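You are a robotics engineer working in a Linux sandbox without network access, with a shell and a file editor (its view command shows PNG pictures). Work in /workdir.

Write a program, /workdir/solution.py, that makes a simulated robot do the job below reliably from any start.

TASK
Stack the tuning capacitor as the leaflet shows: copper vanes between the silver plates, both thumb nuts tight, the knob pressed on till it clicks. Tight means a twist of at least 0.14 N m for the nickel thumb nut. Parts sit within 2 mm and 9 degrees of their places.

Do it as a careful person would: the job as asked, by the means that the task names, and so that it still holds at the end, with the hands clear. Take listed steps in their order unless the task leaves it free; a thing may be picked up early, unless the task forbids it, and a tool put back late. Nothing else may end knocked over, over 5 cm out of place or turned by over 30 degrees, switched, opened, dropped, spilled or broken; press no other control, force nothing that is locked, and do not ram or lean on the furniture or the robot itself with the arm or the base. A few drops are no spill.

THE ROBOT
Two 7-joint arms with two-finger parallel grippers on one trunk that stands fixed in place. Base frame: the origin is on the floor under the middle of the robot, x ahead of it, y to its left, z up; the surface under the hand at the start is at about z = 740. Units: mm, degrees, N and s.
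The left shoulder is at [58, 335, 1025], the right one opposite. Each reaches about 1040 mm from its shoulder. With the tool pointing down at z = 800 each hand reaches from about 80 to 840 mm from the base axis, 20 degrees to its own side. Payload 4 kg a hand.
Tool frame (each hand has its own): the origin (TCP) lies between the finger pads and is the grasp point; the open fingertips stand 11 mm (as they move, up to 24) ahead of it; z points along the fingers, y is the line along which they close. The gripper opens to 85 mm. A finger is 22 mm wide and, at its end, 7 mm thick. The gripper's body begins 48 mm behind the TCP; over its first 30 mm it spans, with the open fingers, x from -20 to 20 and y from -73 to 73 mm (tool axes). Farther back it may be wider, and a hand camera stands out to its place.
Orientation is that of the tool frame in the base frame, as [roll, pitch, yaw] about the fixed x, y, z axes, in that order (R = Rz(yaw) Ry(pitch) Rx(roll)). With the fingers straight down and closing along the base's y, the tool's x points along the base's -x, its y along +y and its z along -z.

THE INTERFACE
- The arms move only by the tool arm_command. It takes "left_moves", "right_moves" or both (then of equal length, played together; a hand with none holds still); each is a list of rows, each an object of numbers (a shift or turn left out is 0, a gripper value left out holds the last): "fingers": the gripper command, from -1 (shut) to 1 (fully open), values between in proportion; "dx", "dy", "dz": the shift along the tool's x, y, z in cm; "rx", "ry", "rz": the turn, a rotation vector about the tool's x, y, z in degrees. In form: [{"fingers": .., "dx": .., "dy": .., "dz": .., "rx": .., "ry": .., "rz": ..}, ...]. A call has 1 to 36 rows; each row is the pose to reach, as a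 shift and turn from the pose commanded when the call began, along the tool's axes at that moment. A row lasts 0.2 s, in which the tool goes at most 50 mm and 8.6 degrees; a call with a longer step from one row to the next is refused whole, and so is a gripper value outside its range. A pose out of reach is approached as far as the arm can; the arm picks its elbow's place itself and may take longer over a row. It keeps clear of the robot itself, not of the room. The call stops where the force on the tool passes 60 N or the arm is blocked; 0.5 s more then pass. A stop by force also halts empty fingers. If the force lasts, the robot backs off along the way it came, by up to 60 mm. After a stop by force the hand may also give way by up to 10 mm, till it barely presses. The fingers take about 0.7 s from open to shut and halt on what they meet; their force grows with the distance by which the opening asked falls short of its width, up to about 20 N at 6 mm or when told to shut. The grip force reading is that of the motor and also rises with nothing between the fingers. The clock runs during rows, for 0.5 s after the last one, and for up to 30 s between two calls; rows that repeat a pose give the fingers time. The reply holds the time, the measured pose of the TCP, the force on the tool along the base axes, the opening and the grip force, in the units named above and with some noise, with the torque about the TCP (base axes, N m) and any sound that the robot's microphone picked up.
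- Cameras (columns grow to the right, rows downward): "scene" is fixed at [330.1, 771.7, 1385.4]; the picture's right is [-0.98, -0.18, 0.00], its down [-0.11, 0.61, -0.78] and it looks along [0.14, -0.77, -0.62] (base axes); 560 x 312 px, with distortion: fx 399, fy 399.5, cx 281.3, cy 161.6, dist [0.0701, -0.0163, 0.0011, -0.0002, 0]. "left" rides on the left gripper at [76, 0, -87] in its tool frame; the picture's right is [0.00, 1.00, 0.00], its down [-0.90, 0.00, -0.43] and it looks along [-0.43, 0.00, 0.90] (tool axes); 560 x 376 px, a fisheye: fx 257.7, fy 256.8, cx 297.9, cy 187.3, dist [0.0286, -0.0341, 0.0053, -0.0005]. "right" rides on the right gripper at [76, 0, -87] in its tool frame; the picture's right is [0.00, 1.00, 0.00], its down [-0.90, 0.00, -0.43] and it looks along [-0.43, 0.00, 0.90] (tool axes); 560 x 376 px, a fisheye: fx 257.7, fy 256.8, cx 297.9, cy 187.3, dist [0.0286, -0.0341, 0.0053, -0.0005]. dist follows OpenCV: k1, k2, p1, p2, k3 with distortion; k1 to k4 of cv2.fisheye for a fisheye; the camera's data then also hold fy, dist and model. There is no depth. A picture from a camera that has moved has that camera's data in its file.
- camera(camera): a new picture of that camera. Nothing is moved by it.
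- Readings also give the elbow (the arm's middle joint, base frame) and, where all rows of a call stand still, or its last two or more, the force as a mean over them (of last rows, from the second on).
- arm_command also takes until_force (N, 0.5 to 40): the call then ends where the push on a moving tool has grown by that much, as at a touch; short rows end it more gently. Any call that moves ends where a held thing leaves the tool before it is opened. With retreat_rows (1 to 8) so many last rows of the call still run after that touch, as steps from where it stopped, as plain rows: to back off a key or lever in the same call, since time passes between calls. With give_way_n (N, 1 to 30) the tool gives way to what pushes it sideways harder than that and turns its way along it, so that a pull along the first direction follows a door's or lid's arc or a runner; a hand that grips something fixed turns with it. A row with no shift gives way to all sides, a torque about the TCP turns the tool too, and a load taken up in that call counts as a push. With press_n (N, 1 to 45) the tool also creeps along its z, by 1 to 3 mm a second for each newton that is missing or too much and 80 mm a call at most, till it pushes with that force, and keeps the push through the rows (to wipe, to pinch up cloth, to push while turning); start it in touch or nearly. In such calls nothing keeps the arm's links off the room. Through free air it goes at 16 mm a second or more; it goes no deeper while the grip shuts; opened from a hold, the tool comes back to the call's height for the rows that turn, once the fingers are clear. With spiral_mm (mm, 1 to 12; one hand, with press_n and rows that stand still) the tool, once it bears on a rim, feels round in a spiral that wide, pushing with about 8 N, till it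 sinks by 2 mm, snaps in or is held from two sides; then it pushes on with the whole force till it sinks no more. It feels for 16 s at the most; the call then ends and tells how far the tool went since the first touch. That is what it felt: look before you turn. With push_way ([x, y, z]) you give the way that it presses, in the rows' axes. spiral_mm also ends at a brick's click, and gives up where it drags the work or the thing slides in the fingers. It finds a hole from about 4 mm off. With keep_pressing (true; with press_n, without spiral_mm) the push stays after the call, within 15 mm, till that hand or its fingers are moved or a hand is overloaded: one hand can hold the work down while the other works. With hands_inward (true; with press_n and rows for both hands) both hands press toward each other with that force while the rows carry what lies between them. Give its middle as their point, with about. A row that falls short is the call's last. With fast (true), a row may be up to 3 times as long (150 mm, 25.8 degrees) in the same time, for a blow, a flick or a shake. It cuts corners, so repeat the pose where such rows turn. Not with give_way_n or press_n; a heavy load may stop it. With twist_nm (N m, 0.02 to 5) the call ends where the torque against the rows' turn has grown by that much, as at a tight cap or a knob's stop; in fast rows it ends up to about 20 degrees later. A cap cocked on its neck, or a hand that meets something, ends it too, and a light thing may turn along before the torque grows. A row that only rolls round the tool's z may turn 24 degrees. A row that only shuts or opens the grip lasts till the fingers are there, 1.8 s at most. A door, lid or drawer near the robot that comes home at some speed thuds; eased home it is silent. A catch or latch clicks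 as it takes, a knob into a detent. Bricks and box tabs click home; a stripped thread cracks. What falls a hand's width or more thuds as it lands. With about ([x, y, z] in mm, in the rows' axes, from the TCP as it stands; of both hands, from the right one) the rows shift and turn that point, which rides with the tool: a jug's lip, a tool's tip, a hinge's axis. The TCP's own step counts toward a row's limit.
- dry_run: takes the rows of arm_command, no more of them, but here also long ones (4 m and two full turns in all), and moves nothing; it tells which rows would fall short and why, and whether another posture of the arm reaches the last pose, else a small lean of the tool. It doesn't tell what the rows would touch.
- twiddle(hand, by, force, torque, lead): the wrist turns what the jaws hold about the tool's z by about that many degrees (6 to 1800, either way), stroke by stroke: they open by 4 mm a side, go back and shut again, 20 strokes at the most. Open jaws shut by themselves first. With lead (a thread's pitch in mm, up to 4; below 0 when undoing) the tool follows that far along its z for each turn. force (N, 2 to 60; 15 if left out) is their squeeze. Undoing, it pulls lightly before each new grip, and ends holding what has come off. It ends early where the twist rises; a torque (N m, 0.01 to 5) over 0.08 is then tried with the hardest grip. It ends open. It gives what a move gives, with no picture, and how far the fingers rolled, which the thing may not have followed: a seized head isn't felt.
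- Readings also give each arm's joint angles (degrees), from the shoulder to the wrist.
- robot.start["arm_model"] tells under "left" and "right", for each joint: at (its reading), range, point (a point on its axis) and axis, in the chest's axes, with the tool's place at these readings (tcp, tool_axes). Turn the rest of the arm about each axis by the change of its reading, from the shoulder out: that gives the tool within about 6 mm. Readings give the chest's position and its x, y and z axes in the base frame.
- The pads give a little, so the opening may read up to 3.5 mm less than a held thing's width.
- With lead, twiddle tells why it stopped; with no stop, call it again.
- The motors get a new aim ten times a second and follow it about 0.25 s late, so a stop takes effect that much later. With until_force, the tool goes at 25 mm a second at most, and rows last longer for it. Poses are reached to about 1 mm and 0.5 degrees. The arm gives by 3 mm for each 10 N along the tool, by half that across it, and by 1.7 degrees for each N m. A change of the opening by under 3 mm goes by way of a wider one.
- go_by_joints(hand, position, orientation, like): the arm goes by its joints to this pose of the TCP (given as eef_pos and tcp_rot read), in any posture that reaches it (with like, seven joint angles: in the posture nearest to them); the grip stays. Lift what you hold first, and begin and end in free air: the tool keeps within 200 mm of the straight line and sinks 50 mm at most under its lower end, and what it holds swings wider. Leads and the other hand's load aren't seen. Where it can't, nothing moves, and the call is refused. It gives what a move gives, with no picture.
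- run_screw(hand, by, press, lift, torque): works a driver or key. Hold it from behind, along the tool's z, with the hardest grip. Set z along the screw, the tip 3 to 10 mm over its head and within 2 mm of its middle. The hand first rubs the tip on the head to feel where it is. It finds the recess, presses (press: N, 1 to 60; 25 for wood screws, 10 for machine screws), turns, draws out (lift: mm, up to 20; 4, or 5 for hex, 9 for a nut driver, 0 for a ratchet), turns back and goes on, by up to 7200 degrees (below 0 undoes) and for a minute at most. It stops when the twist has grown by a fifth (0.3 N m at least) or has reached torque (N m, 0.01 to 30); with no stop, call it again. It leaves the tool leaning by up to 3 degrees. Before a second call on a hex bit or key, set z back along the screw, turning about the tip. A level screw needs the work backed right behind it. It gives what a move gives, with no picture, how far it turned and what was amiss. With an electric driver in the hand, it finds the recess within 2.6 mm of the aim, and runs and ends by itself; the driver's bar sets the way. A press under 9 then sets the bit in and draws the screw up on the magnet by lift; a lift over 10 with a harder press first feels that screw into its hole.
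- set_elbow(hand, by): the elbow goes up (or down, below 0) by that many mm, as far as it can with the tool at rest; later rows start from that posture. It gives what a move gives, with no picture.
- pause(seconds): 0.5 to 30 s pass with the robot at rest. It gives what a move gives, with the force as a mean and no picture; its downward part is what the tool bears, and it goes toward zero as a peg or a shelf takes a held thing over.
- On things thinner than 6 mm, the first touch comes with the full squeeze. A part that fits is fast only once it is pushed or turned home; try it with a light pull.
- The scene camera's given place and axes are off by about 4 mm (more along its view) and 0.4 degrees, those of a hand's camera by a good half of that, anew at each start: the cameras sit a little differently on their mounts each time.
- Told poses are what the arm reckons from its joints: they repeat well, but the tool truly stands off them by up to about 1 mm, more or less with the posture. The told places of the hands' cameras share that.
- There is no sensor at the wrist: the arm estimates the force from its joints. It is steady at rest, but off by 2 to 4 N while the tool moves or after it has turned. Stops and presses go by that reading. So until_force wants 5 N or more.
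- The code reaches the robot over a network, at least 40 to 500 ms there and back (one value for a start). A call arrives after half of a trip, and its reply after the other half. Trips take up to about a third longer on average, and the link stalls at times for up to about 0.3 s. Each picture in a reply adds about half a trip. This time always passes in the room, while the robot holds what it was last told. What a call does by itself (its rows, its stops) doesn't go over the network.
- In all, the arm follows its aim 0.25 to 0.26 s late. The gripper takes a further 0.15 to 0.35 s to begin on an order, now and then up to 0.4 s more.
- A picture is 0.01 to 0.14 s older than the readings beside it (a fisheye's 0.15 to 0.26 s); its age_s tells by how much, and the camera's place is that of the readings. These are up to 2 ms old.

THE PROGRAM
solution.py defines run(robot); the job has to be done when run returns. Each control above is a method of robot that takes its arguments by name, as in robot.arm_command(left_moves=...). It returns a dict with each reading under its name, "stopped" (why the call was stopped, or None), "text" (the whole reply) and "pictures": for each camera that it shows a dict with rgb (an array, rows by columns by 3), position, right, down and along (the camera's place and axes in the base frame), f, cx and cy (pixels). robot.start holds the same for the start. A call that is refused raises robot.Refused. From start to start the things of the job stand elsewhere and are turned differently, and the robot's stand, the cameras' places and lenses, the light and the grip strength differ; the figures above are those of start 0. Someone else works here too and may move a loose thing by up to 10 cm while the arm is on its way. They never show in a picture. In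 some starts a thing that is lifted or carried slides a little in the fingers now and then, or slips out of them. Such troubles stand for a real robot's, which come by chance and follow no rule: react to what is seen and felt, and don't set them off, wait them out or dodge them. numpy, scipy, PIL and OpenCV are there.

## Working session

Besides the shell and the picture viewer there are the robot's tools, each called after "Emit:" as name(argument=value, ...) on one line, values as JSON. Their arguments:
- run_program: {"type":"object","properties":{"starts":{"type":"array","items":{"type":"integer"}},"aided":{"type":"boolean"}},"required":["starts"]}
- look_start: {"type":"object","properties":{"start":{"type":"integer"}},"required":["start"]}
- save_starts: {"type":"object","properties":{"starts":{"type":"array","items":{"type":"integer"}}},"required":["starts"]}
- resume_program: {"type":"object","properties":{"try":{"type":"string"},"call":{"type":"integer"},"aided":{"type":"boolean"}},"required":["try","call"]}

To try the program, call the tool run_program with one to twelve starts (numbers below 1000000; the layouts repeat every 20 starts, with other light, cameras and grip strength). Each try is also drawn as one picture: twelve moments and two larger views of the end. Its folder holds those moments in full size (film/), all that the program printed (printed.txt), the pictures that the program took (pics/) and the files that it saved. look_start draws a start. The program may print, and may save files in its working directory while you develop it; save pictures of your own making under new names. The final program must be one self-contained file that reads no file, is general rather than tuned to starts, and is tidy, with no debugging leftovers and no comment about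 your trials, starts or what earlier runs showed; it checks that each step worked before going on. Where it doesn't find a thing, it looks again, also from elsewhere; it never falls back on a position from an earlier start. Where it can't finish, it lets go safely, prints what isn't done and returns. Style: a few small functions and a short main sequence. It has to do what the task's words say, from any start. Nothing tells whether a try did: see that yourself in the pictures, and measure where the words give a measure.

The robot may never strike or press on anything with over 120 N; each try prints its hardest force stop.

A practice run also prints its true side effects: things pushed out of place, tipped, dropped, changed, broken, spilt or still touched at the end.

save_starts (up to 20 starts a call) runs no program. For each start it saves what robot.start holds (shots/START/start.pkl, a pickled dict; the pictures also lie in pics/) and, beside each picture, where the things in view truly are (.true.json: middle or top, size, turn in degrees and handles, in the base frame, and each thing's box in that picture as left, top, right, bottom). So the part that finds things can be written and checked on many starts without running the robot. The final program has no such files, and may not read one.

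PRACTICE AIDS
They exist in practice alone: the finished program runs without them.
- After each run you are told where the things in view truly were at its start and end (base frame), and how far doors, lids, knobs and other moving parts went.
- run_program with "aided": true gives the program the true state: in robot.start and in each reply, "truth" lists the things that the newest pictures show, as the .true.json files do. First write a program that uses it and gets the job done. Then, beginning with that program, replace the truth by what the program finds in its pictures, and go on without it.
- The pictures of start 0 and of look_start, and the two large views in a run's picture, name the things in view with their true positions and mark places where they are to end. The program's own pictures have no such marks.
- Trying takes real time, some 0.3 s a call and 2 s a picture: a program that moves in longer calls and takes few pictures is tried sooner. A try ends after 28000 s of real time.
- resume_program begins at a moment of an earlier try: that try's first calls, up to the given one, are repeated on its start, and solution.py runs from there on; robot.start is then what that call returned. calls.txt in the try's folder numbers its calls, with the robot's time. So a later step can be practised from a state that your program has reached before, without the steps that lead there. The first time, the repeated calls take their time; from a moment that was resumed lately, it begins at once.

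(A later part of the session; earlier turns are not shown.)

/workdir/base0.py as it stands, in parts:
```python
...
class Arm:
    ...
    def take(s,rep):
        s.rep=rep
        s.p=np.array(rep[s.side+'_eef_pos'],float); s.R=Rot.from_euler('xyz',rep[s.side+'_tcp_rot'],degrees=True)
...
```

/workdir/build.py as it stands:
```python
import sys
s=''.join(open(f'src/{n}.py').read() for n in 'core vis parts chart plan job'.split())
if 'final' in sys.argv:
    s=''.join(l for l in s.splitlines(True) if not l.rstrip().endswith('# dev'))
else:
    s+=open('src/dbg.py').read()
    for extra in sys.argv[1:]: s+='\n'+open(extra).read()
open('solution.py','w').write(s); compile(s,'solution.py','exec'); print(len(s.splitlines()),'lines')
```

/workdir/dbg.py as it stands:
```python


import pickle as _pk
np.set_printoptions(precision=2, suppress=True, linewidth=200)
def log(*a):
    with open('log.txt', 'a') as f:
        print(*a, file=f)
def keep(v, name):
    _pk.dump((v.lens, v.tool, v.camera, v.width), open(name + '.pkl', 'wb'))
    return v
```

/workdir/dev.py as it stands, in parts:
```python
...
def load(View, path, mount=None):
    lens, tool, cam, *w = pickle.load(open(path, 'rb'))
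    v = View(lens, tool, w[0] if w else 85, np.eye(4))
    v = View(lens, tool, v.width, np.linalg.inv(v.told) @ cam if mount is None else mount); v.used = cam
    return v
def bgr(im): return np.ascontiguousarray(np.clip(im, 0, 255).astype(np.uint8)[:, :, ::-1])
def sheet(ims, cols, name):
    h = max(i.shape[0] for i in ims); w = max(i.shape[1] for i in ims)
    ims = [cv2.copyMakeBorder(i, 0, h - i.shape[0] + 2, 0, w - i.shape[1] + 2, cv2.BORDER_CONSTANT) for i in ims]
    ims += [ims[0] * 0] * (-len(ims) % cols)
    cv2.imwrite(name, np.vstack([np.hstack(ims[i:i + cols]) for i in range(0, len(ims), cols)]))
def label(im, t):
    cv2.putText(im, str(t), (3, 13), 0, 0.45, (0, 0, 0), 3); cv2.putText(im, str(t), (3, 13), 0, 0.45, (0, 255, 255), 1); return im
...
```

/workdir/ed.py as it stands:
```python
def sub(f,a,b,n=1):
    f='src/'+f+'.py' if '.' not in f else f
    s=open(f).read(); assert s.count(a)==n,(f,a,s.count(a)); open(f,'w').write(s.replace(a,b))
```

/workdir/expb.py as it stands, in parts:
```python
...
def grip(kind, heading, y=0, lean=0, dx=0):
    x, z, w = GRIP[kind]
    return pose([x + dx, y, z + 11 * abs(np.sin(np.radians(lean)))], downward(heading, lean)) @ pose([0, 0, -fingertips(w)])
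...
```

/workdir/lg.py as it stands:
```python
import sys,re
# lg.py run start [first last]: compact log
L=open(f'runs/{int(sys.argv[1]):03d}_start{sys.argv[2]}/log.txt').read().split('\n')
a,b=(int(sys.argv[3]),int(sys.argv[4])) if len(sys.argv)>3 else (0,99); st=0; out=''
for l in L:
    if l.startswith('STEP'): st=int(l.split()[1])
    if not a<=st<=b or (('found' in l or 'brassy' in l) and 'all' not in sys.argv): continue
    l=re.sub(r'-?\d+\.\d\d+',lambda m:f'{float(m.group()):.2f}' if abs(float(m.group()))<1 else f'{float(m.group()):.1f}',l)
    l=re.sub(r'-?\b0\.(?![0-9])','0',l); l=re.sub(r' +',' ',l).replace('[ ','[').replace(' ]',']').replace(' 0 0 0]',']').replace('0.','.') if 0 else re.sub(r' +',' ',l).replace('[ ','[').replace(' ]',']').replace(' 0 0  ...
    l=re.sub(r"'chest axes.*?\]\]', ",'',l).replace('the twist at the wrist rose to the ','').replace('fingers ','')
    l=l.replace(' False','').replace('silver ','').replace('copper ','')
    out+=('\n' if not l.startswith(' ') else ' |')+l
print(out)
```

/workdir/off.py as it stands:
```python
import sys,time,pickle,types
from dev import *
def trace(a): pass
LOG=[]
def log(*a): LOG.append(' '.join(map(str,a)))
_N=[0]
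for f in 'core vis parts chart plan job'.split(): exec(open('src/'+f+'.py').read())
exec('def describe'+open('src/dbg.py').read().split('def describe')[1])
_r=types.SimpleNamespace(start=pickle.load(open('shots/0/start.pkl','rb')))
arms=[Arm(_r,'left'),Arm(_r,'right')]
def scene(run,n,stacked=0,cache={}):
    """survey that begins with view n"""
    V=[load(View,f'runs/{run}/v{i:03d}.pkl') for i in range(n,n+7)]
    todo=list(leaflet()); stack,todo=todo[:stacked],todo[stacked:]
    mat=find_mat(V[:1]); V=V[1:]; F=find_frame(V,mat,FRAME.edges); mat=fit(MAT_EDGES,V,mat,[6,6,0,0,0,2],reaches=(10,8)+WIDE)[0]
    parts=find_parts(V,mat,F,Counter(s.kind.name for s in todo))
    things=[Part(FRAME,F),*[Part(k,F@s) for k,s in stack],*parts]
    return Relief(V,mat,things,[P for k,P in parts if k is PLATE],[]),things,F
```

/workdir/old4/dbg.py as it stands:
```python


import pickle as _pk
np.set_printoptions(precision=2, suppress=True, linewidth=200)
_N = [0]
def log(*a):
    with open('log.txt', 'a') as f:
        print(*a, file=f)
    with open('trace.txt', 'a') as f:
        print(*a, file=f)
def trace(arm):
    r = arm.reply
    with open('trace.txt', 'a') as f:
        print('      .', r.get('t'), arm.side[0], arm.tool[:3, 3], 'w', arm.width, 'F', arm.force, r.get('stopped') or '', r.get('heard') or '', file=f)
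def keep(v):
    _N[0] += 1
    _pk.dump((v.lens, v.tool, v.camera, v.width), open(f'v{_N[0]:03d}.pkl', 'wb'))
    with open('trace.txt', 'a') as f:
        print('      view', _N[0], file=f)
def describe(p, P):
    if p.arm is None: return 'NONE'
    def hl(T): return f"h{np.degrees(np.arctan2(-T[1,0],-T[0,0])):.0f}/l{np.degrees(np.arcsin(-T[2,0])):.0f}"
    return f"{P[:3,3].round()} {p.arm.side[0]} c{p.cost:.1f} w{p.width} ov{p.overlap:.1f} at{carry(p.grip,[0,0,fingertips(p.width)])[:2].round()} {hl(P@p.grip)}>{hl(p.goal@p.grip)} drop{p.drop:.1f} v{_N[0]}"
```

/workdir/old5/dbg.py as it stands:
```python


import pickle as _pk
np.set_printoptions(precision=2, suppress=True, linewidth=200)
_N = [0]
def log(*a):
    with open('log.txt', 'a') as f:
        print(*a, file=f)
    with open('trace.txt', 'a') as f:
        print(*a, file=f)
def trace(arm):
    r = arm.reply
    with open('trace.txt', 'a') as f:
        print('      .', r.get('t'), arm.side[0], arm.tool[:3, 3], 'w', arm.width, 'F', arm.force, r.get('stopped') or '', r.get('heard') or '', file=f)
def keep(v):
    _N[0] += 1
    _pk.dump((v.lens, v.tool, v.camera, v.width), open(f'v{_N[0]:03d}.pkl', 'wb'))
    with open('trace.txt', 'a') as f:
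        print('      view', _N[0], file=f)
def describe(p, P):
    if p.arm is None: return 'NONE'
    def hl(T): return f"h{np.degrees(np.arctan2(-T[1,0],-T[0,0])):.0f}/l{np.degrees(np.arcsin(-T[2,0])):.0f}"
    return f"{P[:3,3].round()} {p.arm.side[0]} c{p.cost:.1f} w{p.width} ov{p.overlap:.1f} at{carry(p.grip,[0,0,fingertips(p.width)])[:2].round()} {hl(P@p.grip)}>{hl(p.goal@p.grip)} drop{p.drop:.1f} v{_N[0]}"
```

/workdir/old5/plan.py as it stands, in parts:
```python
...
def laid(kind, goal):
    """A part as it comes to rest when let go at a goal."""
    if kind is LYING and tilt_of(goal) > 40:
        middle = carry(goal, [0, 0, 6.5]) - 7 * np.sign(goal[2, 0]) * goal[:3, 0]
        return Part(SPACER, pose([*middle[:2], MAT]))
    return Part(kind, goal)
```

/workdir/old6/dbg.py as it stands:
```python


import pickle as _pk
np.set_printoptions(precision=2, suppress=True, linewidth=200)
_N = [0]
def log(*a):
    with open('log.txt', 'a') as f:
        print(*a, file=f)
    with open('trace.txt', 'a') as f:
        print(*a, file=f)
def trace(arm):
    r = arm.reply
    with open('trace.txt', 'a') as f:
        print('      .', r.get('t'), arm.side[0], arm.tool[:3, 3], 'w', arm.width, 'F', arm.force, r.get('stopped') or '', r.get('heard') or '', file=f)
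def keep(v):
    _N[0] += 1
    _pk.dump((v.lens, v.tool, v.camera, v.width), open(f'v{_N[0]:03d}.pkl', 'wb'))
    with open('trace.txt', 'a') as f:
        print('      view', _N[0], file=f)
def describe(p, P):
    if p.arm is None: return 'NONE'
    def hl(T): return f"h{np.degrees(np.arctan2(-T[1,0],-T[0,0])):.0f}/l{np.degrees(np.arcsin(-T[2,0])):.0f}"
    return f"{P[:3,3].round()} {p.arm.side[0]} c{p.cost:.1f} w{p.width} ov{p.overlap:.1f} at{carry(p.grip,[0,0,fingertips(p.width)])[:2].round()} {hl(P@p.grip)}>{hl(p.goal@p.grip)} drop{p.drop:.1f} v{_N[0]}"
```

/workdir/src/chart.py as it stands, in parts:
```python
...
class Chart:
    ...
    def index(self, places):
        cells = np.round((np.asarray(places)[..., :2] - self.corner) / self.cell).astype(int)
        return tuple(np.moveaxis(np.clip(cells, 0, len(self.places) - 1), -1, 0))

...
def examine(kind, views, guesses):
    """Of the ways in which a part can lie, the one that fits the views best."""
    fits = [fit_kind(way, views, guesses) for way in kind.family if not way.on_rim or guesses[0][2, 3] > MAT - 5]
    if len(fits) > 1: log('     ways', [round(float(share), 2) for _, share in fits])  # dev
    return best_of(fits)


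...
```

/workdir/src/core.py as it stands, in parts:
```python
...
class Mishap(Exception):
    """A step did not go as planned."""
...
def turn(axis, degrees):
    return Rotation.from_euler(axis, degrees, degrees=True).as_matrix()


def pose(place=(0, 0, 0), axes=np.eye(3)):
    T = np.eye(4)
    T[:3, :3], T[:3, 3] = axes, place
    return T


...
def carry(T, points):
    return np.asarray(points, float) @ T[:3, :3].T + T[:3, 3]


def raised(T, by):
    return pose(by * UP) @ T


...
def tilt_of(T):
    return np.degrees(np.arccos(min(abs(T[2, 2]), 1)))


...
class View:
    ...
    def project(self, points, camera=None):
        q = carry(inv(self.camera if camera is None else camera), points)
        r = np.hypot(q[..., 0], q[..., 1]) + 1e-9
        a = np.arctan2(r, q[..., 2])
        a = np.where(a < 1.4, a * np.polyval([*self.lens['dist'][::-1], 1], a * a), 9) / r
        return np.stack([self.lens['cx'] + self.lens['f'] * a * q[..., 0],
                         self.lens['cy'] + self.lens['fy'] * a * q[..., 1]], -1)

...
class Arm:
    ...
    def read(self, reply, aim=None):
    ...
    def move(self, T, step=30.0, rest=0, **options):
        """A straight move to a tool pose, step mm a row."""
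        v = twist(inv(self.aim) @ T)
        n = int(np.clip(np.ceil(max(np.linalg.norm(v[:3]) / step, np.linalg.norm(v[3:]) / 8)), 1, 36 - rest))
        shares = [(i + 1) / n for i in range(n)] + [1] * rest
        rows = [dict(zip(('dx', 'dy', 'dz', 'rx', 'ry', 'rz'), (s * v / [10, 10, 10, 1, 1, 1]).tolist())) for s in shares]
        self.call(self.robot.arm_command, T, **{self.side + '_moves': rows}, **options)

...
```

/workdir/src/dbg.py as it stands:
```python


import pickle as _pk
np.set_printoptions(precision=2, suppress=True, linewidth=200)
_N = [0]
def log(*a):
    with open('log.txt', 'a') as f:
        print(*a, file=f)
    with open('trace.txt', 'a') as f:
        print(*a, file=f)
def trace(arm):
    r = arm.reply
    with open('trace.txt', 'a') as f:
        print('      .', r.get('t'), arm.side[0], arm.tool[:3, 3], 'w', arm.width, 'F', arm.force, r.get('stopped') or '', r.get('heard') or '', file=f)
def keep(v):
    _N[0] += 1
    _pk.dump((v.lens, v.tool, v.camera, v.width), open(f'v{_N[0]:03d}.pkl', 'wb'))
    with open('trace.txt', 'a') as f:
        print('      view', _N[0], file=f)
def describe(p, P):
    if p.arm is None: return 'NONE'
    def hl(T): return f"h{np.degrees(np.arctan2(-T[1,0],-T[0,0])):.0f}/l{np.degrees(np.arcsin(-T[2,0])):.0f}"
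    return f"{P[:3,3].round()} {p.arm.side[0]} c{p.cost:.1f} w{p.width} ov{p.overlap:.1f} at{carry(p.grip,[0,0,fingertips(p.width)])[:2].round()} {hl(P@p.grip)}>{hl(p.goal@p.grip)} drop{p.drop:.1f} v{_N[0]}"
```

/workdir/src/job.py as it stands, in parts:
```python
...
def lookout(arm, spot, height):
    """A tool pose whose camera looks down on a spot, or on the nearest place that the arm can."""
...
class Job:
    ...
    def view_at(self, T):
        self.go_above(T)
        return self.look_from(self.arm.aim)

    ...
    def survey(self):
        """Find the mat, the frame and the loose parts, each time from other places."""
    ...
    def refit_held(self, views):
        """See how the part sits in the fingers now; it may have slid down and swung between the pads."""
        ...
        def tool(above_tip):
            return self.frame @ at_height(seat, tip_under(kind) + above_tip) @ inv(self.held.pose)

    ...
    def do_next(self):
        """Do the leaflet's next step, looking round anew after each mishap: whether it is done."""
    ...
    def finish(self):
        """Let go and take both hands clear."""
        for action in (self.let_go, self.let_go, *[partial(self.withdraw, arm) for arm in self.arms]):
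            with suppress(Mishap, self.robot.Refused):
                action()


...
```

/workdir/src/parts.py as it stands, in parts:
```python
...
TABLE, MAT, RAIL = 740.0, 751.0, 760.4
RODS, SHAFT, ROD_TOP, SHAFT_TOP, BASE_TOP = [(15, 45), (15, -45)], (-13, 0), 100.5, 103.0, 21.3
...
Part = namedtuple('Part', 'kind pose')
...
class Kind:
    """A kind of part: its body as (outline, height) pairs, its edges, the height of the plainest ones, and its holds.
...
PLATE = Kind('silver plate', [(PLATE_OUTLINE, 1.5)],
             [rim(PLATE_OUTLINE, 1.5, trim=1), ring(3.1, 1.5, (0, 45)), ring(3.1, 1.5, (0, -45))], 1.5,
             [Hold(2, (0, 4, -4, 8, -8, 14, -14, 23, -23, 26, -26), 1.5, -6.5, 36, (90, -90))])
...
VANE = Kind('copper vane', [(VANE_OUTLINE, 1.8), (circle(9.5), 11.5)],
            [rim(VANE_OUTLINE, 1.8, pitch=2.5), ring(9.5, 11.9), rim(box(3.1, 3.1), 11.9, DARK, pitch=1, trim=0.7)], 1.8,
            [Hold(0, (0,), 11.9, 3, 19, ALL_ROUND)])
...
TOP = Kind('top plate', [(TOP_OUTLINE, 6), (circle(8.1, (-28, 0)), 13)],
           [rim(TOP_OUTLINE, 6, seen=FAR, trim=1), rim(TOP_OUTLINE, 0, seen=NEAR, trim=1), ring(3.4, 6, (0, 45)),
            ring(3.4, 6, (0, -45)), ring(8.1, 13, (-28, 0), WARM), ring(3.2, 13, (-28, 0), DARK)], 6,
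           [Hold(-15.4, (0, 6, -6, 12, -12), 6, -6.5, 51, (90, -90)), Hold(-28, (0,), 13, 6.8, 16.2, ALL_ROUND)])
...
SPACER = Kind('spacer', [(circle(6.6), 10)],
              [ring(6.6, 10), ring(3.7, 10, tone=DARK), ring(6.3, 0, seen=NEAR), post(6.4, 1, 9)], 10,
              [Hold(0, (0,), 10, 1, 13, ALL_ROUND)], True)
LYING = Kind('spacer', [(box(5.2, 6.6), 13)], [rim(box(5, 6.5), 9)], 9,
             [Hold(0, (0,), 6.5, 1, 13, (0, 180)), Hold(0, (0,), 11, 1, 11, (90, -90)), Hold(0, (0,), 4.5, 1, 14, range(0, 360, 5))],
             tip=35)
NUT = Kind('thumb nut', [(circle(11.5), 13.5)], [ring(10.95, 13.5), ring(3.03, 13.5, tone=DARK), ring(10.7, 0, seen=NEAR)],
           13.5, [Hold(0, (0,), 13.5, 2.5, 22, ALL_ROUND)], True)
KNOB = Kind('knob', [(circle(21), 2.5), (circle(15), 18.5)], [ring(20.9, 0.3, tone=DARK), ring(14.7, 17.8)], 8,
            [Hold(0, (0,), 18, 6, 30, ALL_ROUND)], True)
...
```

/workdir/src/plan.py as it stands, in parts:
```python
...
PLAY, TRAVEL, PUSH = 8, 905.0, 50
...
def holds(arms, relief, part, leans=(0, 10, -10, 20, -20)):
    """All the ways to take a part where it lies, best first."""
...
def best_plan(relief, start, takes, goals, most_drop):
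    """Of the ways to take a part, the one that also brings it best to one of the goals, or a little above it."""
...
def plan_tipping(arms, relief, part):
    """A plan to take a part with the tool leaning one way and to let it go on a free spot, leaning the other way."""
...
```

```bash
cd /workdir; grep -n "STEP\|MISHAP\|plan \|inspect\|held\|near\|brassy" runs/037_start94/log.txt | grep -v brassy | sed -n '/STEP 13 /,$p' | cut -c1-150 | head -70
```

```text
179:STEP 13 spacer 0 958.9
180:  inspect spacer 0 [-0.73  0.03  0.    0.    0.    0.  ] 0.94
181:  plan True [330. -72. 751.] l c0.8 w13 ov9.0 at[0. 0.] h180/l0>h-180/l0 drop0.0 v116
182:  near [ 0.07 -0.01 -0.03  0.    0.    0.  ] 0.97
183:  held [-0.27  0.28  0.    0.   -0.   -0.  ] 0.93 width 12.0 29.0
189:STEP 14 spacer 0 1013.0
191:  inspect spacer 35 [-0.65 -0.91  0.    0.    0.    0.04] 0.75
192:  plan False [656. 236. 740.] l c5.1 w13 ov5.0 at[ 8. -0.] h-179/l-10>h180/l-10 drop0.0 v123
194:  near [0.09 0.33 0.   0.   0.   0.  ] 0.84
195:  held [-0.33 -0.    0.    0.    0.    0.02] 0.32 width 12.0 28.2
196:MISHAP the spacer lay wrongly and had to be laid anew 1068.1
197:STEP 14 spacer 1 1068.1
210:  inspect spacer 35 [  0.7   -0.02   0.     0.     0.   -84.78] 1.0
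211:  plan False [601.  -7. 751.] l c5.5 w13 ov2.5 at[-5.  0.] h-85/l30>h-135/l-35 drop4.0 v133
213:  near [ 0.59 -0.78  0.    0.    0.   -0.  ] 0.86
214:  held [-0.  0. -0. -0.  0. -0.] 0.0 width 10.0 28.7
215:MISHAP the spacer lay wrongly and had to be laid anew 1169.1
216:STEP 14 spacer 2 1169.1
230:  inspect spacer 35 [  0.77  -0.37   0.     0.     0.   -76.09] 1.0
231:  plan False [554. -67. 751.] l c5.9 w13 ov2.5 at[-5.  0.] h-120/l30>h-135/l-35 drop4.0 v148
233:  inspect spacer 35 [ 0.12 -0.77  0.    0.    0.   76.41] 1.0
234:  plan False [554. -67. 751.] r c5.9 w13 ov2.5 at[-5.  0.] h-44/l30>h-60/l-35 drop4.0 v149
236:  inspect spacer 35 [  0.67   0.2    0.     0.     0.   -67.6 ] 0.0
237:MISHAP the spacer is not where it was 1288.9
238:STEP 14 spacer 3 1288.9
253:  inspect spacer 35 [  1.62   0.75   0.     0.     0.   -82.08] 0.0
254:MISHAP the spacer is not where it was 1415.9
255:STEP 14 spacer 4 1415.9
268:  inspect spacer 35 [  1.52   0.07   0.     0.     0.   -42.5 ] 0.0
269:MISHAP the spacer is not where it was 1481.8
270:STEP 14 spacer 5 1481.8
283:  inspect spacer 35 [  1.72   0.24   0.     0.     0.   -60.67] 0.0
284:MISHAP the spacer is not where it was 1547.4
285:STEP 14 spacer 6 1547.4
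298:  inspect spacer 35 [  1.43   0.47   0.     0.     0.   -83.57] 1.0
299:  plan False [553. -67. 751.] l c5.9 w13 ov2.5 at[-5.  0.] h-126/l30>h-135/l-35 drop4.0 v192
301:  inspect spacer 35 [ 0.32 -0.96  0.    0.    0.   83.35] 1.0
302:  plan False [554. -67. 751.] r c5.9 w13 ov2.5 at[-5.  0.] h-43/l30>h-60/l-35 drop4.0 v193
304:  inspect spacer 35 [   1.17    0.6     0.     -0.     -0.   -112.31] 0.0
305:MISHAP the spacer is not where it was 1649.7
306:STEP 14 spacer 7 1649.7
319:  inspect spacer 35 [  1.35   0.29   0.     0.     0.   -77.19] 0.0
320:MISHAP the spacer is not where it was 1714.8
321:STEP 14 spacer 8 1714.8
334:  inspect spacer 35 [  1.25   0.91   0.     0.     0.   -80.45] 1.0
335:  plan False [553. -67. 751.] l c5.9 w13 ov2.5 at[-5.  0.] h-124/l30>h-135/l-35 drop4.0 v210
337:  inspect spacer 35 [ 0.4  -0.95  0.    0.    0.   80.21] 1.0
338:  plan False [554. -67. 751.] r c5.9 w13 ov2.5 at[-5.  0.] h-44/l30>h-60/l-35 drop4.0 v211
340:  inspect spacer 35 [  0.58   0.46   0.     0.     0.   -38.57] 0.0
341:MISHAP the spacer is not where it was 1815.2
342:STEP 14 spacer 9 1815.2
355:  inspect spacer 35 [  1.23   0.09   0.     0.     0.   -81.35] 0.0
356:MISHAP the spacer is not where it was 1881.3
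357:STEP 14 spacer 10 1881.3
370:  inspect spacer 35 [  1.45   0.69   0.     0.     0.   -79.78] 0.0
371:MISHAP the spacer is not where it was 1946.2
372:STEP 14 spacer 11 1946.2
385:  inspect spacer 35 [  1.45   0.63   0.     0.     0.   -67.97] 0.0
386:MISHAP the spacer is not where it was 2012.1
```

```bash
cd /workdir; cat > t_ly.py <<'E'
exec(open('off.py').read())
def crop(run,n,p,half=22,z=6):
    v=load(View,f'runs/{run}/v{n:03d}.pkl'); c=v.project(np.array([p],float))[0]
    M=np.array([[z,0,-(c[0]-half)*z],[0,z,-(c[1]-half)*z]]); im=cv2.warpAffine(bgr(v.rgb),M,(2*half*z,2*half*z),flags=cv2.INTER_CUBIC)
    return label(im,f'{n} d{np.linalg.norm(v.camera[:3,3]-p):.0f}')
if __name__=='__main__':
    r='037_start94'
    ims=[crop(r,n,[656,236,746],z=5) for n in (123,124)]+[crop(r,n,[601,-7,757],z=5) for n in (133,134)]+[crop(r,n,[554,-67,757],z=5) for n in (148,149,150,192,193,194,210,211)]
    sheet(ims,6,'v/s.png')
E
python t_ly.py; grep -n "spacer" runs/037_start94/*.json 2>/dev/null | head -3; ls runs/037_start94 | grep -v pkl
```

```text
calls.txt
film
film.png
log.txt
pics
printed.txt
solution.py
trace.txt
```

View /workdir/v/s.png

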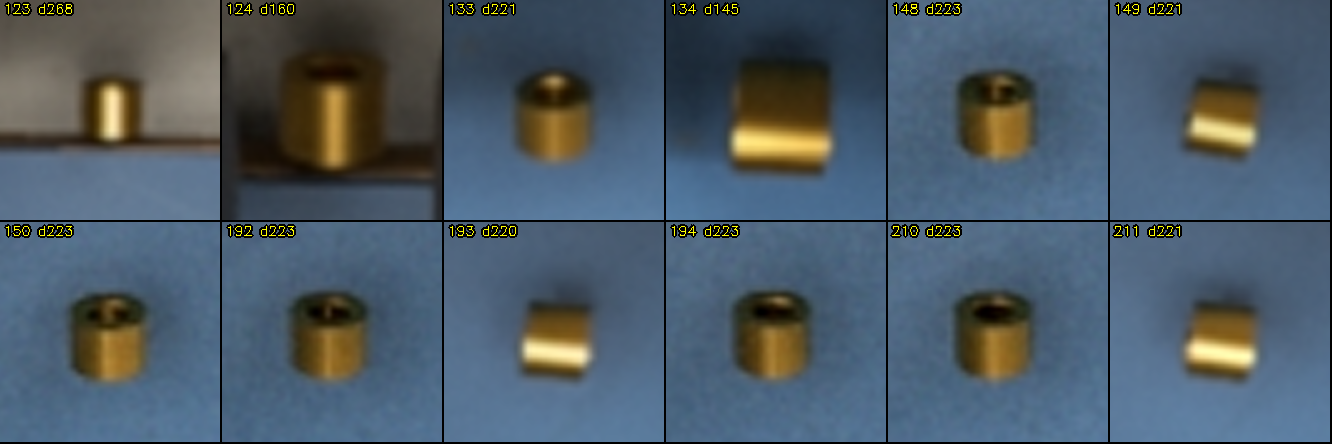

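```bash
cd /workdir; cat runs/03*/trace.txt runs/027*/trace.txt | grep -o "\] *[a-zA-Z].*$" | sed 's/[-0-9.]\+/N/g' | grep -v "^\] w" | sort | uniq -c | sort -rn | head; cat runs/037*/trace.txt runs/027*/trace.txt | grep "^      \. " | sed 's/.*F \[[^]]*\]//' | sed 's/[-0-9.]\+/N/g' | sort | uniq -c | sort -rn | head -20 | cut -c1-200; grep -n -B12 -A8 "snap" runs/037_start82/trace.txt | cut -c1-170 | head -40
```

```text
    328 ] l cN wN ovN at[N N] hN/lN>hN/lN dropN vN
     85 ] l cN wN ovN at[ N N] hN/lN>hN/lN dropN vN
     40 ] l cN wN ovN at[  N N] hN/lN>hN/lN dropN vN
     28 ] l cN wN ovN at[N  N] hN/lN>hN/lN dropN vN
     26 ] r cN wN ovN at[N N] hN/lN>hN/lN dropN vN
     26 ] l cN wN ovN at[N   N] hN/lN>hN/lN dropN vN
     10 ] r cN wN ovN at[N  N] hN/lN>hN/lN dropN vN
      6 ] l cN wN ovN at[N N] hN/lN>hN/lN dropN vN [N N]
      5 ] r cN wN ovN at[ N N] hN/lN>hN/lN dropN vN
      4 ] l cN wN ovN at[ N N] hN/lN>hN/lN dropN vN [N N]
  14841   
     91  stopped in row N (left hand): the force on the tool changed by as much as was asked; the commanded pose now lies on the row's line, as far along as the tool got 
     33  the twist at the wrist rose to the torque asked for 
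     15   snap
      3  stopped in row N (left hand): it sank and bears again, or is held from two sides; the commanded pose is now the measured one 
      2   thud
      1  the grip shut on nothing 
      1  stopped in row N (right hand): the held thing left the tool; the commanded pose is now the measured one 
      1  stopped in row N (right hand): the force on the tool changed by as much as was asked; the commanded pose now lies on the row's line, as far along as the tool got 
      1  stopped in row N (left hand): it sank and bears again, or is held from two sides; the commanded pose is now the measured one snap
      1  stopped (left hand): the held thing left the tool; the commanded pose is now the measured one thud
1465-      . 1986.3 l [446.   82.6 910.2] w 29.5 F [0.4 0.  0.4]  
1466-      . 1987.9 l [391.3 136.6 909.1] w 29.5 F [ 0.9 -1.5  1.3]  
1467-      view 229
1468-      . 1989.6 l [444.8  83.3 909.9] w 29.5 F [-0.2  0.2  0. ]  
1469-      view 230
1470-  frame [-0.05 -0.44 -0.25  0.    0.    0.  ] 0.75
1471-  same [ 0.03  0.06  0.01 -0.   -0.    0.  ] 0.31 slid [ 0.11 -0.12  1.14 -0.18 -0.17 -0.  ] 0.42
1472-      . 1990.6 l [445.5  82.8 891.7] w 29.5 F [ 0.2 -0.9  0.9]  
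1473-      . 1991.6 l [445.1  83.3 885.8] w 29.5 F [-1.2  0.2  0.9]  
1474-      . 1994.8 l [445.5  83.1 881. ] w 29.5 F [0.8 0.1 0.2] stopped in row 13 (left hand): the force on the tool changed by as much as was asked; the commanded pose 
1475-  SPIRAL at -2.2377496418230294
1476-      . 1995.6 l [445.3  82.9 881.9] w 29.5 F [ 1.7 -0.1 -0.8]  
1477:      . 2001.2 l [443.8  84.1 870.1] w 29.5 F [1.8 0.8 0.1] stopped in row 3 (left hand): it sank and bears again, or is held from two sides; the commanded pose is n
1478-      . 2002.6 l [443.8  84.  870.1] w 29.5 F [-3.   1.2  4.8]  
1479-  down -2.4 0.0  
1480-      . 2004.2 l [443.8  84.1 870.1] w 38.5 F [ 0.  -0.2 -0.1]  
1481-      . 2005.4 l [444.9  83.8 878.3] w 38.5 F [-1.9 -1.8 -1.4]  
1482-      . 2006.2 l [444.4  82.9 903.1] w 38.5 F [-1.1 -0.2 -0.1]  
1483-      . 2007.4 l [444.6  82.9 902.6] w 38.5 F [-0.8 -0.5  0. ]  
1484-      view 231
1485-      . 2009.1 l [390.6 138.1 905.6] w 38.5 F [-0.4 -1.9 -2.1]  
```

```bash
cd /workdir; python - <<'E'
from ed import sub
sub('job',"""            arm.clicked = False
            arm.move(raised(T, -4.5)""","""            arm.move(raised(T, -4.5)""")
sub('job',"""            self.refit_held(views)
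            arm.move(tool(8))
""","""            self.refit_held(views)
            arm.clicked = False
            arm.move(tool(8))
""")
sub('job',"""        if abs(seen.pose[2, 3] - guesses[-1][2, 3]) > 0.5:
""","""        if seen.kind is LYING:
            seen, share = examine(SPACER, [self.view_at(lookout(self.arm, guesses[-1][:2, 3], TRAVEL))], guesses)
        elif abs(seen.pose[2, 3] - guesses[-1][2, 3]) > 0.5:
""")
sub('job',"""                if part.kind.tip:
                    raise Mishap(f'the {part.kind.name} lay wrongly and had to be laid anew')
                part = Part(part.kind, plan.goal)
""","""                part = laid(part.kind, plan.goal)
""")
sub('plan',"""    for take in [take for take in holds(arms, relief, part, [30]) if kind is not LYING or abs(take.grip[1, 1]) > 0.99][:40]:
""","""    for take in holds(arms, relief, part, [30])[:40]:
""")
sub('plan',"""    if kind.tip:
        best = plan_tipping(arms, relief, part)
""","""    if kind is LYING:
        tipped = [pose([0, 0, 8], turn('y', angle)) @ pose([0, 0, -6.5]) for angle in (kind.tip, -kind.tip)]
        across = [take for take in takes if abs(take.grip[1, 1]) > 0.99]
        best = best_plan(relief, P, across, [spot @ T for spot in spots for T in tipped], 0.5)
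    elif kind.tip:
        best = plan_tipping(arms, relief, part)
""")
sub('plan',"""def plan_push(arms, relief, part):
""",'''def laid(kind, goal):
    """A part as it comes to rest when let go at a goal; one that is left to tip over has to be found anew."""
    if kind is LYING and tilt_of(goal) > 40:
        middle = carry(goal, [0, 0, 6.5]) - 7 * np.sign(goal[2, 0]) * goal[:3, 0]
        return Part(SPACER, pose([*middle[:2], MAT]))
    if kind.tip and kind is not LYING:
        raise Mishap(f'the {kind.name} lay wrongly and had to be laid anew')
    return Part(kind, goal)


def plan_push(arms, relief, part):
''')
sub('parts',"             tip=35)","             tip=56)")
E
for s in 82 84 85 87 88 92 97 99; do echo "== $s"; python lg.py 37 $s 18 18 | sed 's/ *| ways [^|]*//g' | head -2 | cut -c1-760; done
```

```text
== 82

STEP 18 knob 0 1934.8| inspect knob 0 [-0.82 0.24 0] 0.86 | plan True [465. -33. 751.] l c0.5 w30 ov12.0 at[0 0] h135/l0>h135/l0 drop0.0 v220 | near [0.08 -0.02 0.32] 0.66 | held [0.14 0.17 0.01] 0.58 width 29.9 29.5 | frame [-0.13 -0.14 -0.15 0 0 0.1] 0.75 | same [-0.32 0.59 0.03] 0.3 slid [-0.18 0.28 2.3 1.1 1.1 0] 0.51 | BLOCKED at [-0.62 0.44 -4.9] | frame [0.07 0.32 0.09 0 0 0.04] 0.75 | same [-0.14 0.29 0.02] 0.27 slid [0.09 -0.08 1.8 0.13 0.13 0] 0.46 | BLOCKED at [0.37 -0.59 -2.7] | frame [-0.05 -0.44 -0.25] 0.75 | same [0.03 0.06 0.01] 0.31 slid [0.11 -0.12 1.1 -0.18 -0.17 0] 0.42 | SPIRAL at -2.2 | down -2.4 0.0  | frame [-0.05 0.22 -0.07 0 0 -0.04] 0.73 | on frame [-0.1 -0.24 0.28] 0.77
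== 84

STEP 18 knob 0 1706.0| inspect knob 0 [-0.72 0.53 0] 0.86 | plan True [465. -32. 751.] l c0.5 w30 ov12.0 at[0 0] h135/l0>h135/l0 drop0.0 v179 | near [0.13 -0.26 0.22] 0.69 | held [0.4 0.39 0.01] 0.65 width 29.9 30.9 | frame [-0.04 -0.19 -0.12 0 0 0.03] 0.76 | same [-0.35 0.23 0.04] 0.41 slid [-0.19 0.18 0.86 0.33 0.34 0] 0.53 | down 1.0 0.0 True | frame [0.22 -0.18 0.06] 0.73 | on frame [-0.09 0.03 0.67] 0.76
== 85

STEP 18 knob 0 1599.7| inspect knob 0 [-0.59 -0.06 0] 0.74 | plan True [464. -32. 751.] l c0.5 w30 ov12.0 at[0 0] h135/l0>h135/l0 drop0.0 v176 | near [0.02 -0.4 -0.24] 0.61 | held [0.04 -0.03 0.01] 0.54 width 30.0 37.6 | frame [-0.05 -0.02 -0.1 0 0 0.01] 0.75 | same [0.06 -0.05 0] 0.39 slid [-0.68 0.68 -0.3 3.0 3.0 0] 0.41 | down -0.3 0.0 True | frame [0.23 -0.13 0.42 0 0 -0.02] 0.72 | on frame [0.03 -0.07 -0.74] 0.72
== 87

STEP 18 knob 0 1687.9| inspect knob 0 [-0.48 1.1 0] 0.79 | plan True [466. -83. 751.] l c0.5 w30 ov12.0 at[0 0] h135/l0>h135/l0 drop0.0 v195 | near [0 -0.12 0.19] 0.61 | held [-0.67 -0.3 0.01] 0.56 width 30.0 34.1 | frame [0.1 0.02 0.3 0 0 0.11] 0.7 | same [0.2 0.17 -0.01] 0.43 slid [-0.39 0.56 -0.29 2.1 2.1 0.01] 0.4 | down -0.4 0.0 True | frame [0.08 -0.16 0.23 0 0 -0.05] 0.7 | on frame [-0.24 -0.14 -0.55] 0.72
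== 88

STEP 18 knob 0 1953.2| inspect knob 0 [-0.4 0.36 0] 0.81 | plan True [464. -32. 751.] l c0.5 w30 ov12.0 at[0 0] h135/l0>h135/l0 drop0.0 v202 | near [0.14 -0.2 0.1] 0.67 | held [0.57 -0.15 0.01] 0.59 width 30.0 24.8 | frame [0.02 0.2 -0.11 0 0 -0.02] 0.75 | same [-0.21 0.07 0.02] 0.42 slid [-0.3 0.17 0.42 0.99 1.0 0] 0.43 | down -0.1 0.0 True | frame [0.15 -0.1 0.24 0 0 0.07] 0.72 | on frame [0.05 -0.3 -0.43] 0.75
== 92

STEP 18 knob 0 1603.9| inspect knob 0 [-0.71 0.05 0] 0.82 | plan True [465. -83. 751.] l c0.5 w30 ov12.0 at[0 0] h135/l0>h135/l0 drop0.0 v185 | near [0.09 -0.35 0.14] 0.64 | held [-0.24 0.06 0.01] 0.55 width 30.0 23.1 | frame [0.19 0.03 0.43 0 0 0.19] 0.77 | same [-0.27 0.03 0.03] 0.56 slid [-0.09 0.03 0.16 -0.04 -0.04 0] 0.55 | down -0.8 0.0 True | frame [0.17 -0.07 -0.03 0 0 0.01] 0.73 | on frame [-0.29 -0.08 0.14] 0.77
== 97

STEP 18 knob 0 1731.2| inspect knob 0 [-0.6 0.07 0] 0.85 | plan True [464. -132. 751.] l c0.5 w30 ov12.0 at[0 0] h135/l0>h135/l0 drop0.0 v175 | near [0.08 -0.22 0.24] 0.7 | held [0 0.33 0.01] 0.58 width 29.9 31.8 | frame [0.13 0.12 0.01 0 0 0.06] 0.68 | same [0 -0.01 0.01] 0.46 slid [-0.15 0.11 -0.08 0.49 0.51 0] 0.43 | down -0.3 0.0 True | frame [-0.02 0.09 0.04 0 0 -0.08] 0.63 | on frame [0.16 0.06 0.04] 0.72
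== 99

STEP 18 knob 0 1567.9| inspect knob 0 [-0.49 0.68 0] 0.77 | plan True [465. -33. 751.] l c0.5 w30 ov12.0 at[0 0] h135/l0>h135/l0 drop0.0 v167 | near [0.19 -0.3 -0.1] 0.65 | held [-0.08 -0.18 0.01] 0.59 width 29.9 26.2 | frame [-0.18 -0.05 -0.3 0 0 0.05] 0.74 | same [-0.07 0.15 0.01] 0.43 slid [-0.37 0.32 -0.3 1.3 1.4 0] 0.45 | down -0.4 0.0 True | frame [0.09 -0.08 0.36 0 0 0.07] 0.7 | on frame [-0.08 -0.33 -1.1] 0.7
```

```bash
cd /workdir; cat > x_lying.py <<'E'
def run(robot):
    """Dev: only the awkward spacers, stacked straight on the collars."""
    job = Job(robot)
    job.survey()
    odd = [p for p in job.parts if p.kind is LYING]
    job.todo = [Part(SPACER, pose([*RODS[i % 2], 31.8 + 10 * (i // 2)])) for i in range(8)]
    global find_parts
    plain = find_parts
    def find_parts(views, mat, frame, wanted):
        return plain(views, mat, frame, wanted + Counter({k.name: n for k, n in {PLATE: 4, VANE: 3, TOP: 1, KNOB: 1, NUT: 2}.items()}))
    real = Job.place
    def place(self, kind, seat, attempt):
        lying = [p for p in self.parts if p.kind is LYING]
        if lying:
            keepers = [p for p in self.parts if p.kind is SPACER]
            for p in keepers:
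                self.parts[[q is p for q in self.parts].index(True)] = Part(Kind('other', SPACER.solids, [SPACER.edges], 10), p.pose)
        return real(self, kind, seat, attempt)
    Job.place = place
    for _ in odd:
        if not job.do_next():
            break
    job.finish()
    print('lying', len(odd), 'done', len(job.stack))
E
python build.py x_lying.py
```

```text
1406 lines
```

Emit:
run_program(starts=[82,89,94])

```text
start 82: the program ran to its end; ended at 328 s after 167 calls; force stops 0; side effects: none; picture: runs/038_start82/film.png
truly, at the start (base frame, mm): capacitor frame middle [456.0, 85.0, 802.0], turned -90.0 degrees; fixed plate middle [325.0, 280.0, 761.0], turned -90.0 degrees; brass spacer middle [234.0, 320.0, 746.0], turned -29.0 degrees; brass spacer middle [577.0, -10.0, 756.0], turned -160.0 degrees; copper moving vane middle [326.0, -120.0, 757.0], turned -90.0 degrees; fixed plate middle [395.0, 280.0, 761.0], turned -90.0 degrees; brass spacer middle [239.0, -71.0, 745.0], turned -27.0 degrees; brass spacer middle [272.0, 205.0, 756.0], turned -109.0 degrees; copper moving vane middle [414.0, -120.0, 757.0], turned -90.0 degrees; fixed plate middle [465.0, 280.0, 761.0], turned -90.0 degrees; brass spacer middle [466.0, 183.0, 756.0], turned -33.0 degrees; brass spacer middle [525.0, -53.0, 756.0], turned 66.0 degrees; copper moving vane middle [502.0, -120.0, 757.0], turned -90.0 degrees; fixed plate middle [535.0, 280.0, 761.0], turned -90.0 degrees; brass spacer middle [257.0, 274.0, 746.0], turned -71.0 degrees; brass spacer middle [545.0, -23.0, 756.0], turned 87.0 degrees
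truly, at the end (base frame, mm): capacitor frame middle [456.0, 85.0, 802.0], turned -90.0 degrees; fixed plate middle [325.0, 280.0, 761.0], turned -90.0 degrees; brass spacer middle [577.0, -10.0, 756.0], turned -160.0 degrees; copper moving vane middle [326.0, -120.0, 757.0], turned -90.0 degrees; fixed plate middle [395.0, 280.0, 761.0], turned -90.0 degrees; brass spacer middle [239.0, -71.0, 745.0], turned -27.0 degrees; copper moving vane middle [414.0, -120.0, 757.0], turned -90.0 degrees; fixed plate middle [465.0, 280.0, 761.0], turned -90.0 degrees; brass spacer middle [466.0, 183.0, 756.0], turned -33.0 degrees; brass spacer middle [525.0, -53.0, 756.0], turned 66.0 degrees; copper moving vane middle [502.0, -120.0, 757.0], turned -90.0 degrees; fixed plate middle [535.0, 280.0, 761.0], turned -90.0 degrees; brass spacer middle [471.0, 40.0, 788.0], turned 156.0 degrees; brass spacer middle [545.0, -23.0, 756.0], turned 87.0 degrees; top plate middle [571.0, 103.0, 764.0], turned -99.0 degrees; nickel thumb nut middle [307.0, -27.0, 757.0], turned -90.0 degrees
Step 1: the spacer is not where it was
lying 2 done 2

start 89: the program ran to its end; ended at 495 s after 233 calls; force stops 0; side effects: none; picture: runs/038_start89/film.png
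truly, at the start (base frame, mm): capacitor frame middle [561.0, 138.0, 802.0], turned -91.0 degrees; fixed plate middle [432.0, 334.0, 761.0], turned -91.0 degrees; brass spacer middle [447.0, 173.0, 756.0], turned 71.0 degrees; brass spacer middle [574.0, 229.0, 756.0], turned -5.0 degrees; copper moving vane middle [419.0, -62.0, 757.0], turned 25.0 degrees; fixed plate middle [502.0, 333.0, 761.0], turned -91.0 degrees; brass spacer middle [360.0, 28.0, 746.0], turned -97.0 degrees; brass spacer middle [746.0, 340.0, 746.0], turned 91.0 degrees; copper moving vane middle [518.0, -67.0, 757.0], turned -91.0 degrees; fixed plate middle [572.0, 333.0, 761.0], turned -91.0 degrees; brass spacer middle [345.0, 270.0, 745.0], turned -153.0 degrees; brass spacer middle [357.0, 160.0, 745.0], turned 116.0 degrees; copper moving vane middle [606.0, -68.0, 757.0], turned -91.0 degrees; fixed plate middle [642.0, 332.0, 761.0], turned -91.0 degrees; brass spacer middle [506.0, 25.0, 756.0], turned -101.0 degrees; brass spacer middle [690.0, 287.0, 756.0], turned 53.0 degrees
truly, at the end (base frame, mm): capacitor frame middle [561.0, 138.0, 802.0], turned -91.0 degrees; fixed plate middle [432.0, 334.0, 761.0], turned -91.0 degrees; brass spacer middle [447.0, 173.0, 756.0], turned 71.0 degrees; brass spacer middle [574.0, 230.0, 756.0], turned -5.0 degrees; copper moving vane middle [419.0, -62.0, 757.0], turned 25.0 degrees; fixed plate middle [502.0, 333.0, 761.0], turned -91.0 degrees; brass spacer middle [577.0, 182.0, 788.0], turned 8.0 degrees; brass spacer middle [576.0, 93.0, 788.0], turned -174.0 degrees; copper moving vane middle [518.0, -67.0, 757.0], turned -91.0 degrees; fixed plate middle [572.0, 333.0, 761.0], turned -91.0 degrees; brass spacer middle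 [345.0, 270.0, 745.0], turned -153.0 degrees; brass spacer middle [357.0, 160.0, 745.0], turned 116.0 degrees; copper moving vane middle [606.0, -68.0, 757.0], turned -91.0 degrees; fixed plate middle [642.0, 332.0, 761.0], turned -91.0 degrees; brass spacer middle [506.0, 25.0, 756.0], turned -101.0 degrees; brass spacer middle [690.0, 287.0, 756.0], turned 53.0 degrees
Step 2: the spacer is not on its seat
lying 2 done 2

start 94: the program ran to its end; ended at 219 s after 98 calls; force stops 0; side effects: none; picture: runs/038_start94/film.png
truly, at the start (base frame, mm): capacitor frame middle [506.0, 135.0, 802.0], turned -90.0 degrees; fixed plate middle [375.0, 330.0, 761.0], turned -90.0 degrees; brass spacer middle [598.0, 48.0, 756.0], turned -124.0 degrees; brass spacer middle [528.0, 250.0, 756.0], turned -153.0 degrees; copper moving vane middle [376.0, -70.0, 757.0], turned -90.0 degrees; fixed plate middle [445.0, 330.0, 761.0], turned -90.0 degrees; brass spacer middle [657.0, 236.0, 746.0], turned 90.0 degrees; brass spacer middle [627.0, 275.0, 756.0], turned -77.0 degrees; copper moving vane middle [464.0, -70.0, 757.0], turned -90.0 degrees; fixed plate middle [515.0, 330.0, 761.0], turned -90.0 degrees; brass spacer middle [617.0, -64.0, 756.0], turned -110.0 degrees; brass spacer middle [330.0, 332.0, 756.0], turned -150.0 degrees; copper moving vane middle [552.0, -70.0, 757.0], turned -90.0 degrees; fixed plate middle [585.0, 330.0, 761.0], turned -90.0 degrees; brass spacer middle [330.0, -72.0, 756.0], turned -107.0 degrees; brass spacer middle [300.0, 309.0, 745.0], turned 38.0 degrees
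truly, at the end (base frame, mm): capacitor frame middle [506.0, 135.0, 802.0], turned -90.0 degrees; fixed plate middle [375.0, 330.0, 761.0], turned -90.0 degrees; brass spacer middle [598.0, 48.0, 756.0], turned -124.0 degrees; brass spacer middle [528.0, 250.0, 756.0], turned -153.0 degrees; copper moving vane middle [376.0, -70.0, 757.0], turned -90.0 degrees; fixed plate middle [445.0, 330.0, 761.0], turned -90.0 degrees; brass spacer middle [521.0, 180.0, 788.0], turned -157.0 degrees; brass spacer middle [627.0, 275.0, 756.0], turned -77.0 degrees; copper moving vane middle [464.0, -70.0, 757.0], turned -90.0 degrees; fixed plate middle [515.0, 330.0, 761.0], turned -90.0 degrees; brass spacer middle [617.0, -64.0, 756.0], turned -110.0 degrees; brass spacer middle [330.0, 332.0, 756.0], turned -150.0 degrees; copper moving vane middle [552.0, -70.0, 757.0], turned -90.0 degrees; fixed plate middle [585.0, 330.0, 761.0], turned -90.0 degrees; brass spacer middle [330.0, -72.0, 756.0], turned -107.0 degrees; brass spacer middle [300.0, 309.0, 745.0], turned 38.0 degrees
lying 1 done 1
```

```bash
cd /workdir; for s in 82 89 94; do echo "== $s"; python lg.py 38 $s | sed 's/ *| ways [^|]*//g' | cut -c1-900; done
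```

```text
== 82

frame [457.9 86.2 749.3 0 0 0.05] 0.79
calibrate left [456.5 84.8 751. 0 0 0.14] 0.83 [0.46 -0.8 -2.4 -0.27 0.27 -0.11]
STEP 0 spacer 0 79.0 | inspect spacer 56 [-0.37 -0.65 0 0 0 0.89] 1.0 | plan [259. 273. 740.] l c8.0 w14 ov2.5 at[-5. 2.] h-179/l10>h-170/l10 drop0.0 v14 | near [0.81 0.95 0] 0.97 | held [-0.49 0 0 0 0 0.06] 0.69 width 11.9 29.9 | inspect spacer 56 [-0.93 -0.21 0 0 0 -20.1] 0.98 | plan [338. 162. 751.] l c2.4 w13 ov5.5 at[8. 0] h-170/l0>h90/l-56 drop0.0 v18 | near [0 0 0] 0.0
MISHAP the spacer is not where it was 170.9
STEP 0 spacer 1 170.9
frame [457.7 84.8 752.2 0 0 -0.1] 0.8| frame [-0.87 -0.07 0.05 0 0 0.27] 0.87 | on frame [0.17 -0.03 -0.17] 0.59
STEP 1 spacer 0 219.4 | inspect spacer 56 [-0.1 -0.01 0 0 0 0.68] 0.98 | plan [294. 86. 751.] l c2.4 w13 ov5.5 at[-8. 0] h166/l0>h90/l-56 drop0.0 v30 | near [-0.93 0.37 0] 1.0 | held [0.08 0 0 0 0 0.01] 0.1 width 11.9 30.3 | inspect spacer 0 [0 0.3 0] 0.95 | plan True [547. 188. 751.] l c0.9 w13 ov9.0 at[0 0] h150/l0>h150/l0 drop0.0 v33 | near [-0.1 0.08 0.23] 0.94 | held [0.07 0.28 0] 0.72 width 13.0 29.9 | frame [-0.19 -0.03 -0.27 0 0 -0.06] 0.88 | same [0.04 0.04 0] 0.88 slid [0.17 -0.08 0.07 -0.74 -1.3 0.01] 0.89 | down 0.7 0.0  | frame [-0.14 0.05 -0.09 0 0 0.03] 0.91 | on frame [0.01 -0.27 1.4] 0.85

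== 89

frame [559.7 139.2 751.8 0 0 -0.35] 0.72
calibrate left [560.1 137.7 751. 0 0 -0.49] 0.79 [0.81 -1.1 -0.7 -0.06 0.22 0.02]
STEP 0 spacer 0 87.7 | inspect spacer 56 [0.07 -0.1 0 0 0 -1.8] 0.61 | plan [359. 28. 740.] l c5.2 w13 ov4.5 at[5. 0] h170/l10>h180/l10 drop0.0 v14 | near [-0.69 -0.28 0] 0.96 | held [-0.39 0 0 0 0 0.03] 0.34 width 11.9 42.0 | inspect spacer 56 [0.91 -0.56 0 0 0 -178.9] 0.99 | plan [457. 231. 751.] l c2.3 w13 ov5.5 at[8. 0] h-179/l0>h-150/l-56 drop0.0 v18 | near [0.12 0.21 0] 1.0 | held [-1.7 0 0 0 0 -0.01] 0.44 width 11.9 41.6 | inspect spacer 0 [0.12 1.0 0] 0.89 | plan True [641. 13. 751.] l c0.9 w13 ov9.0 at[0 0] h105/l0>h105/l0 drop0.0 v21 | near [0.63 -0.22 -0.17] 0.65 | held [0.47 0.13 0] 0.42 width 12.8 41.5 | frame [0.3 -0.22 0.16 0 0 0.01] 0.89 | same [0.02 0.01 0] 0.51 slid [0.06 -0.22 0.05 -2.6 -0.7 0] 0.57 | down 0.3 0.0  | frame [-0.31 0.03 -0.43 0 0 0.06] 0.91 | on frame [0.06 -0.13 0.06] 0.67
STEP 1 spacer 0 264.3 | inspect spacer 56 [0.74 -0.37 0 0 0 1.6] 0.93 | plan [746. 339. 740.] l c4.4 w13 ov5.5 at[-5. 0] h-178/l0>h180/l0 drop0.0 v29 | near [0.57 -0.44 0] 1.0 | held [-0.43 0 0 0 0 0.05] 0.3 width 11.9 41.8 | inspect spacer 56 [-1.1 0.3 0 0 0 0.39] 0.99 | plan [457. 231. 751.] l c2.3 w13 ov5.5 at[8. 0] h-180/l0>h-150/l-56 drop0.0 v33 | near [0.62 -0.04 0] 1.0 | held [0.4 0 0] 0.29 width 11.9 41.8 | inspect spacer 0 [-0.05 1.0 0] 0.94 | plan True [641. 13. 751.] l c0.9 w13 ov9.0 at[0 0] h90/l0>h90/l0 drop0.0 v36 | near [-0.14 -0.18 -0.1] 0.66 | held [0.26 -0.31 0] 0.48 width 12.8 42.0 | frame [0.04 0.59 0.08 0 0 -0.12] 0.87 | same [-0.03 0.14 0.01] 0.37 slid [0.01 -0.18 -0.01 -3.5 0.01 0.01] 0.46 | down 0.7 0.0  | frame [-0.07 -0.22 0.35 0 0 0.09] 0.87 | on frame [0.07 0.08 9.4] 0.71
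MISHAP the spacer is not on its seat 428.9
STEP 1 spacer 1 428.9
frame [560.7 137.8 752.6 0 0 -0.38] 0.69| frame [-0.86 -0.32 0.11 0 0 -0.09] 0.91 | on frame [0.18 0.21 0.71] 0.81

== 94

frame [507.2 136.2 751.8 0 0 -0.18] 0.79
calibrate left [505.7 135.2 751. 0 0 0.01] 0.82 [0.98 -0.43 -0.51 -0.16 0.04 -0.23]
STEP 0 spacer 0 88.0 | inspect spacer 56 [-0.56 -0.87 0 0 0 -1.6] 0.95 | plan [656. 236. 740.] l c3.4 w13 ov5.0 at[8. 0] h-180/l-10>h-90/l-66 drop0.0 v14 | near [0.34 0.18 0] 0.8 | held [-1.4 0 0 0 0 0.01] 0.62 width 12.0 29.2 | inspect spacer 0 [-0.38 0.65 0] 0.97 | plan True [387. 208. 751.] l c0.9 w13 ov9.0 at[0 0] h-135/l0>h-135/l0 drop0.0 v17 | near [0 0.08 -0.02] 0.88 | held [0.06 0.02 0] 0.72 width 12.0 28.8 | frame [-0.12 -0.27 0.01 0 0 0.02] 0.95 | same [-0.08 -0.13 0.01] 0.69 slid [0.01 0.01 -0.13 1.9 -1.9 0] 0.79 | down 0.2 0.0  | frame [0.29 0.03 0.03 0 0 0.02] 0.96 | on frame [-0.11 0.18 2.8] 0.86
```

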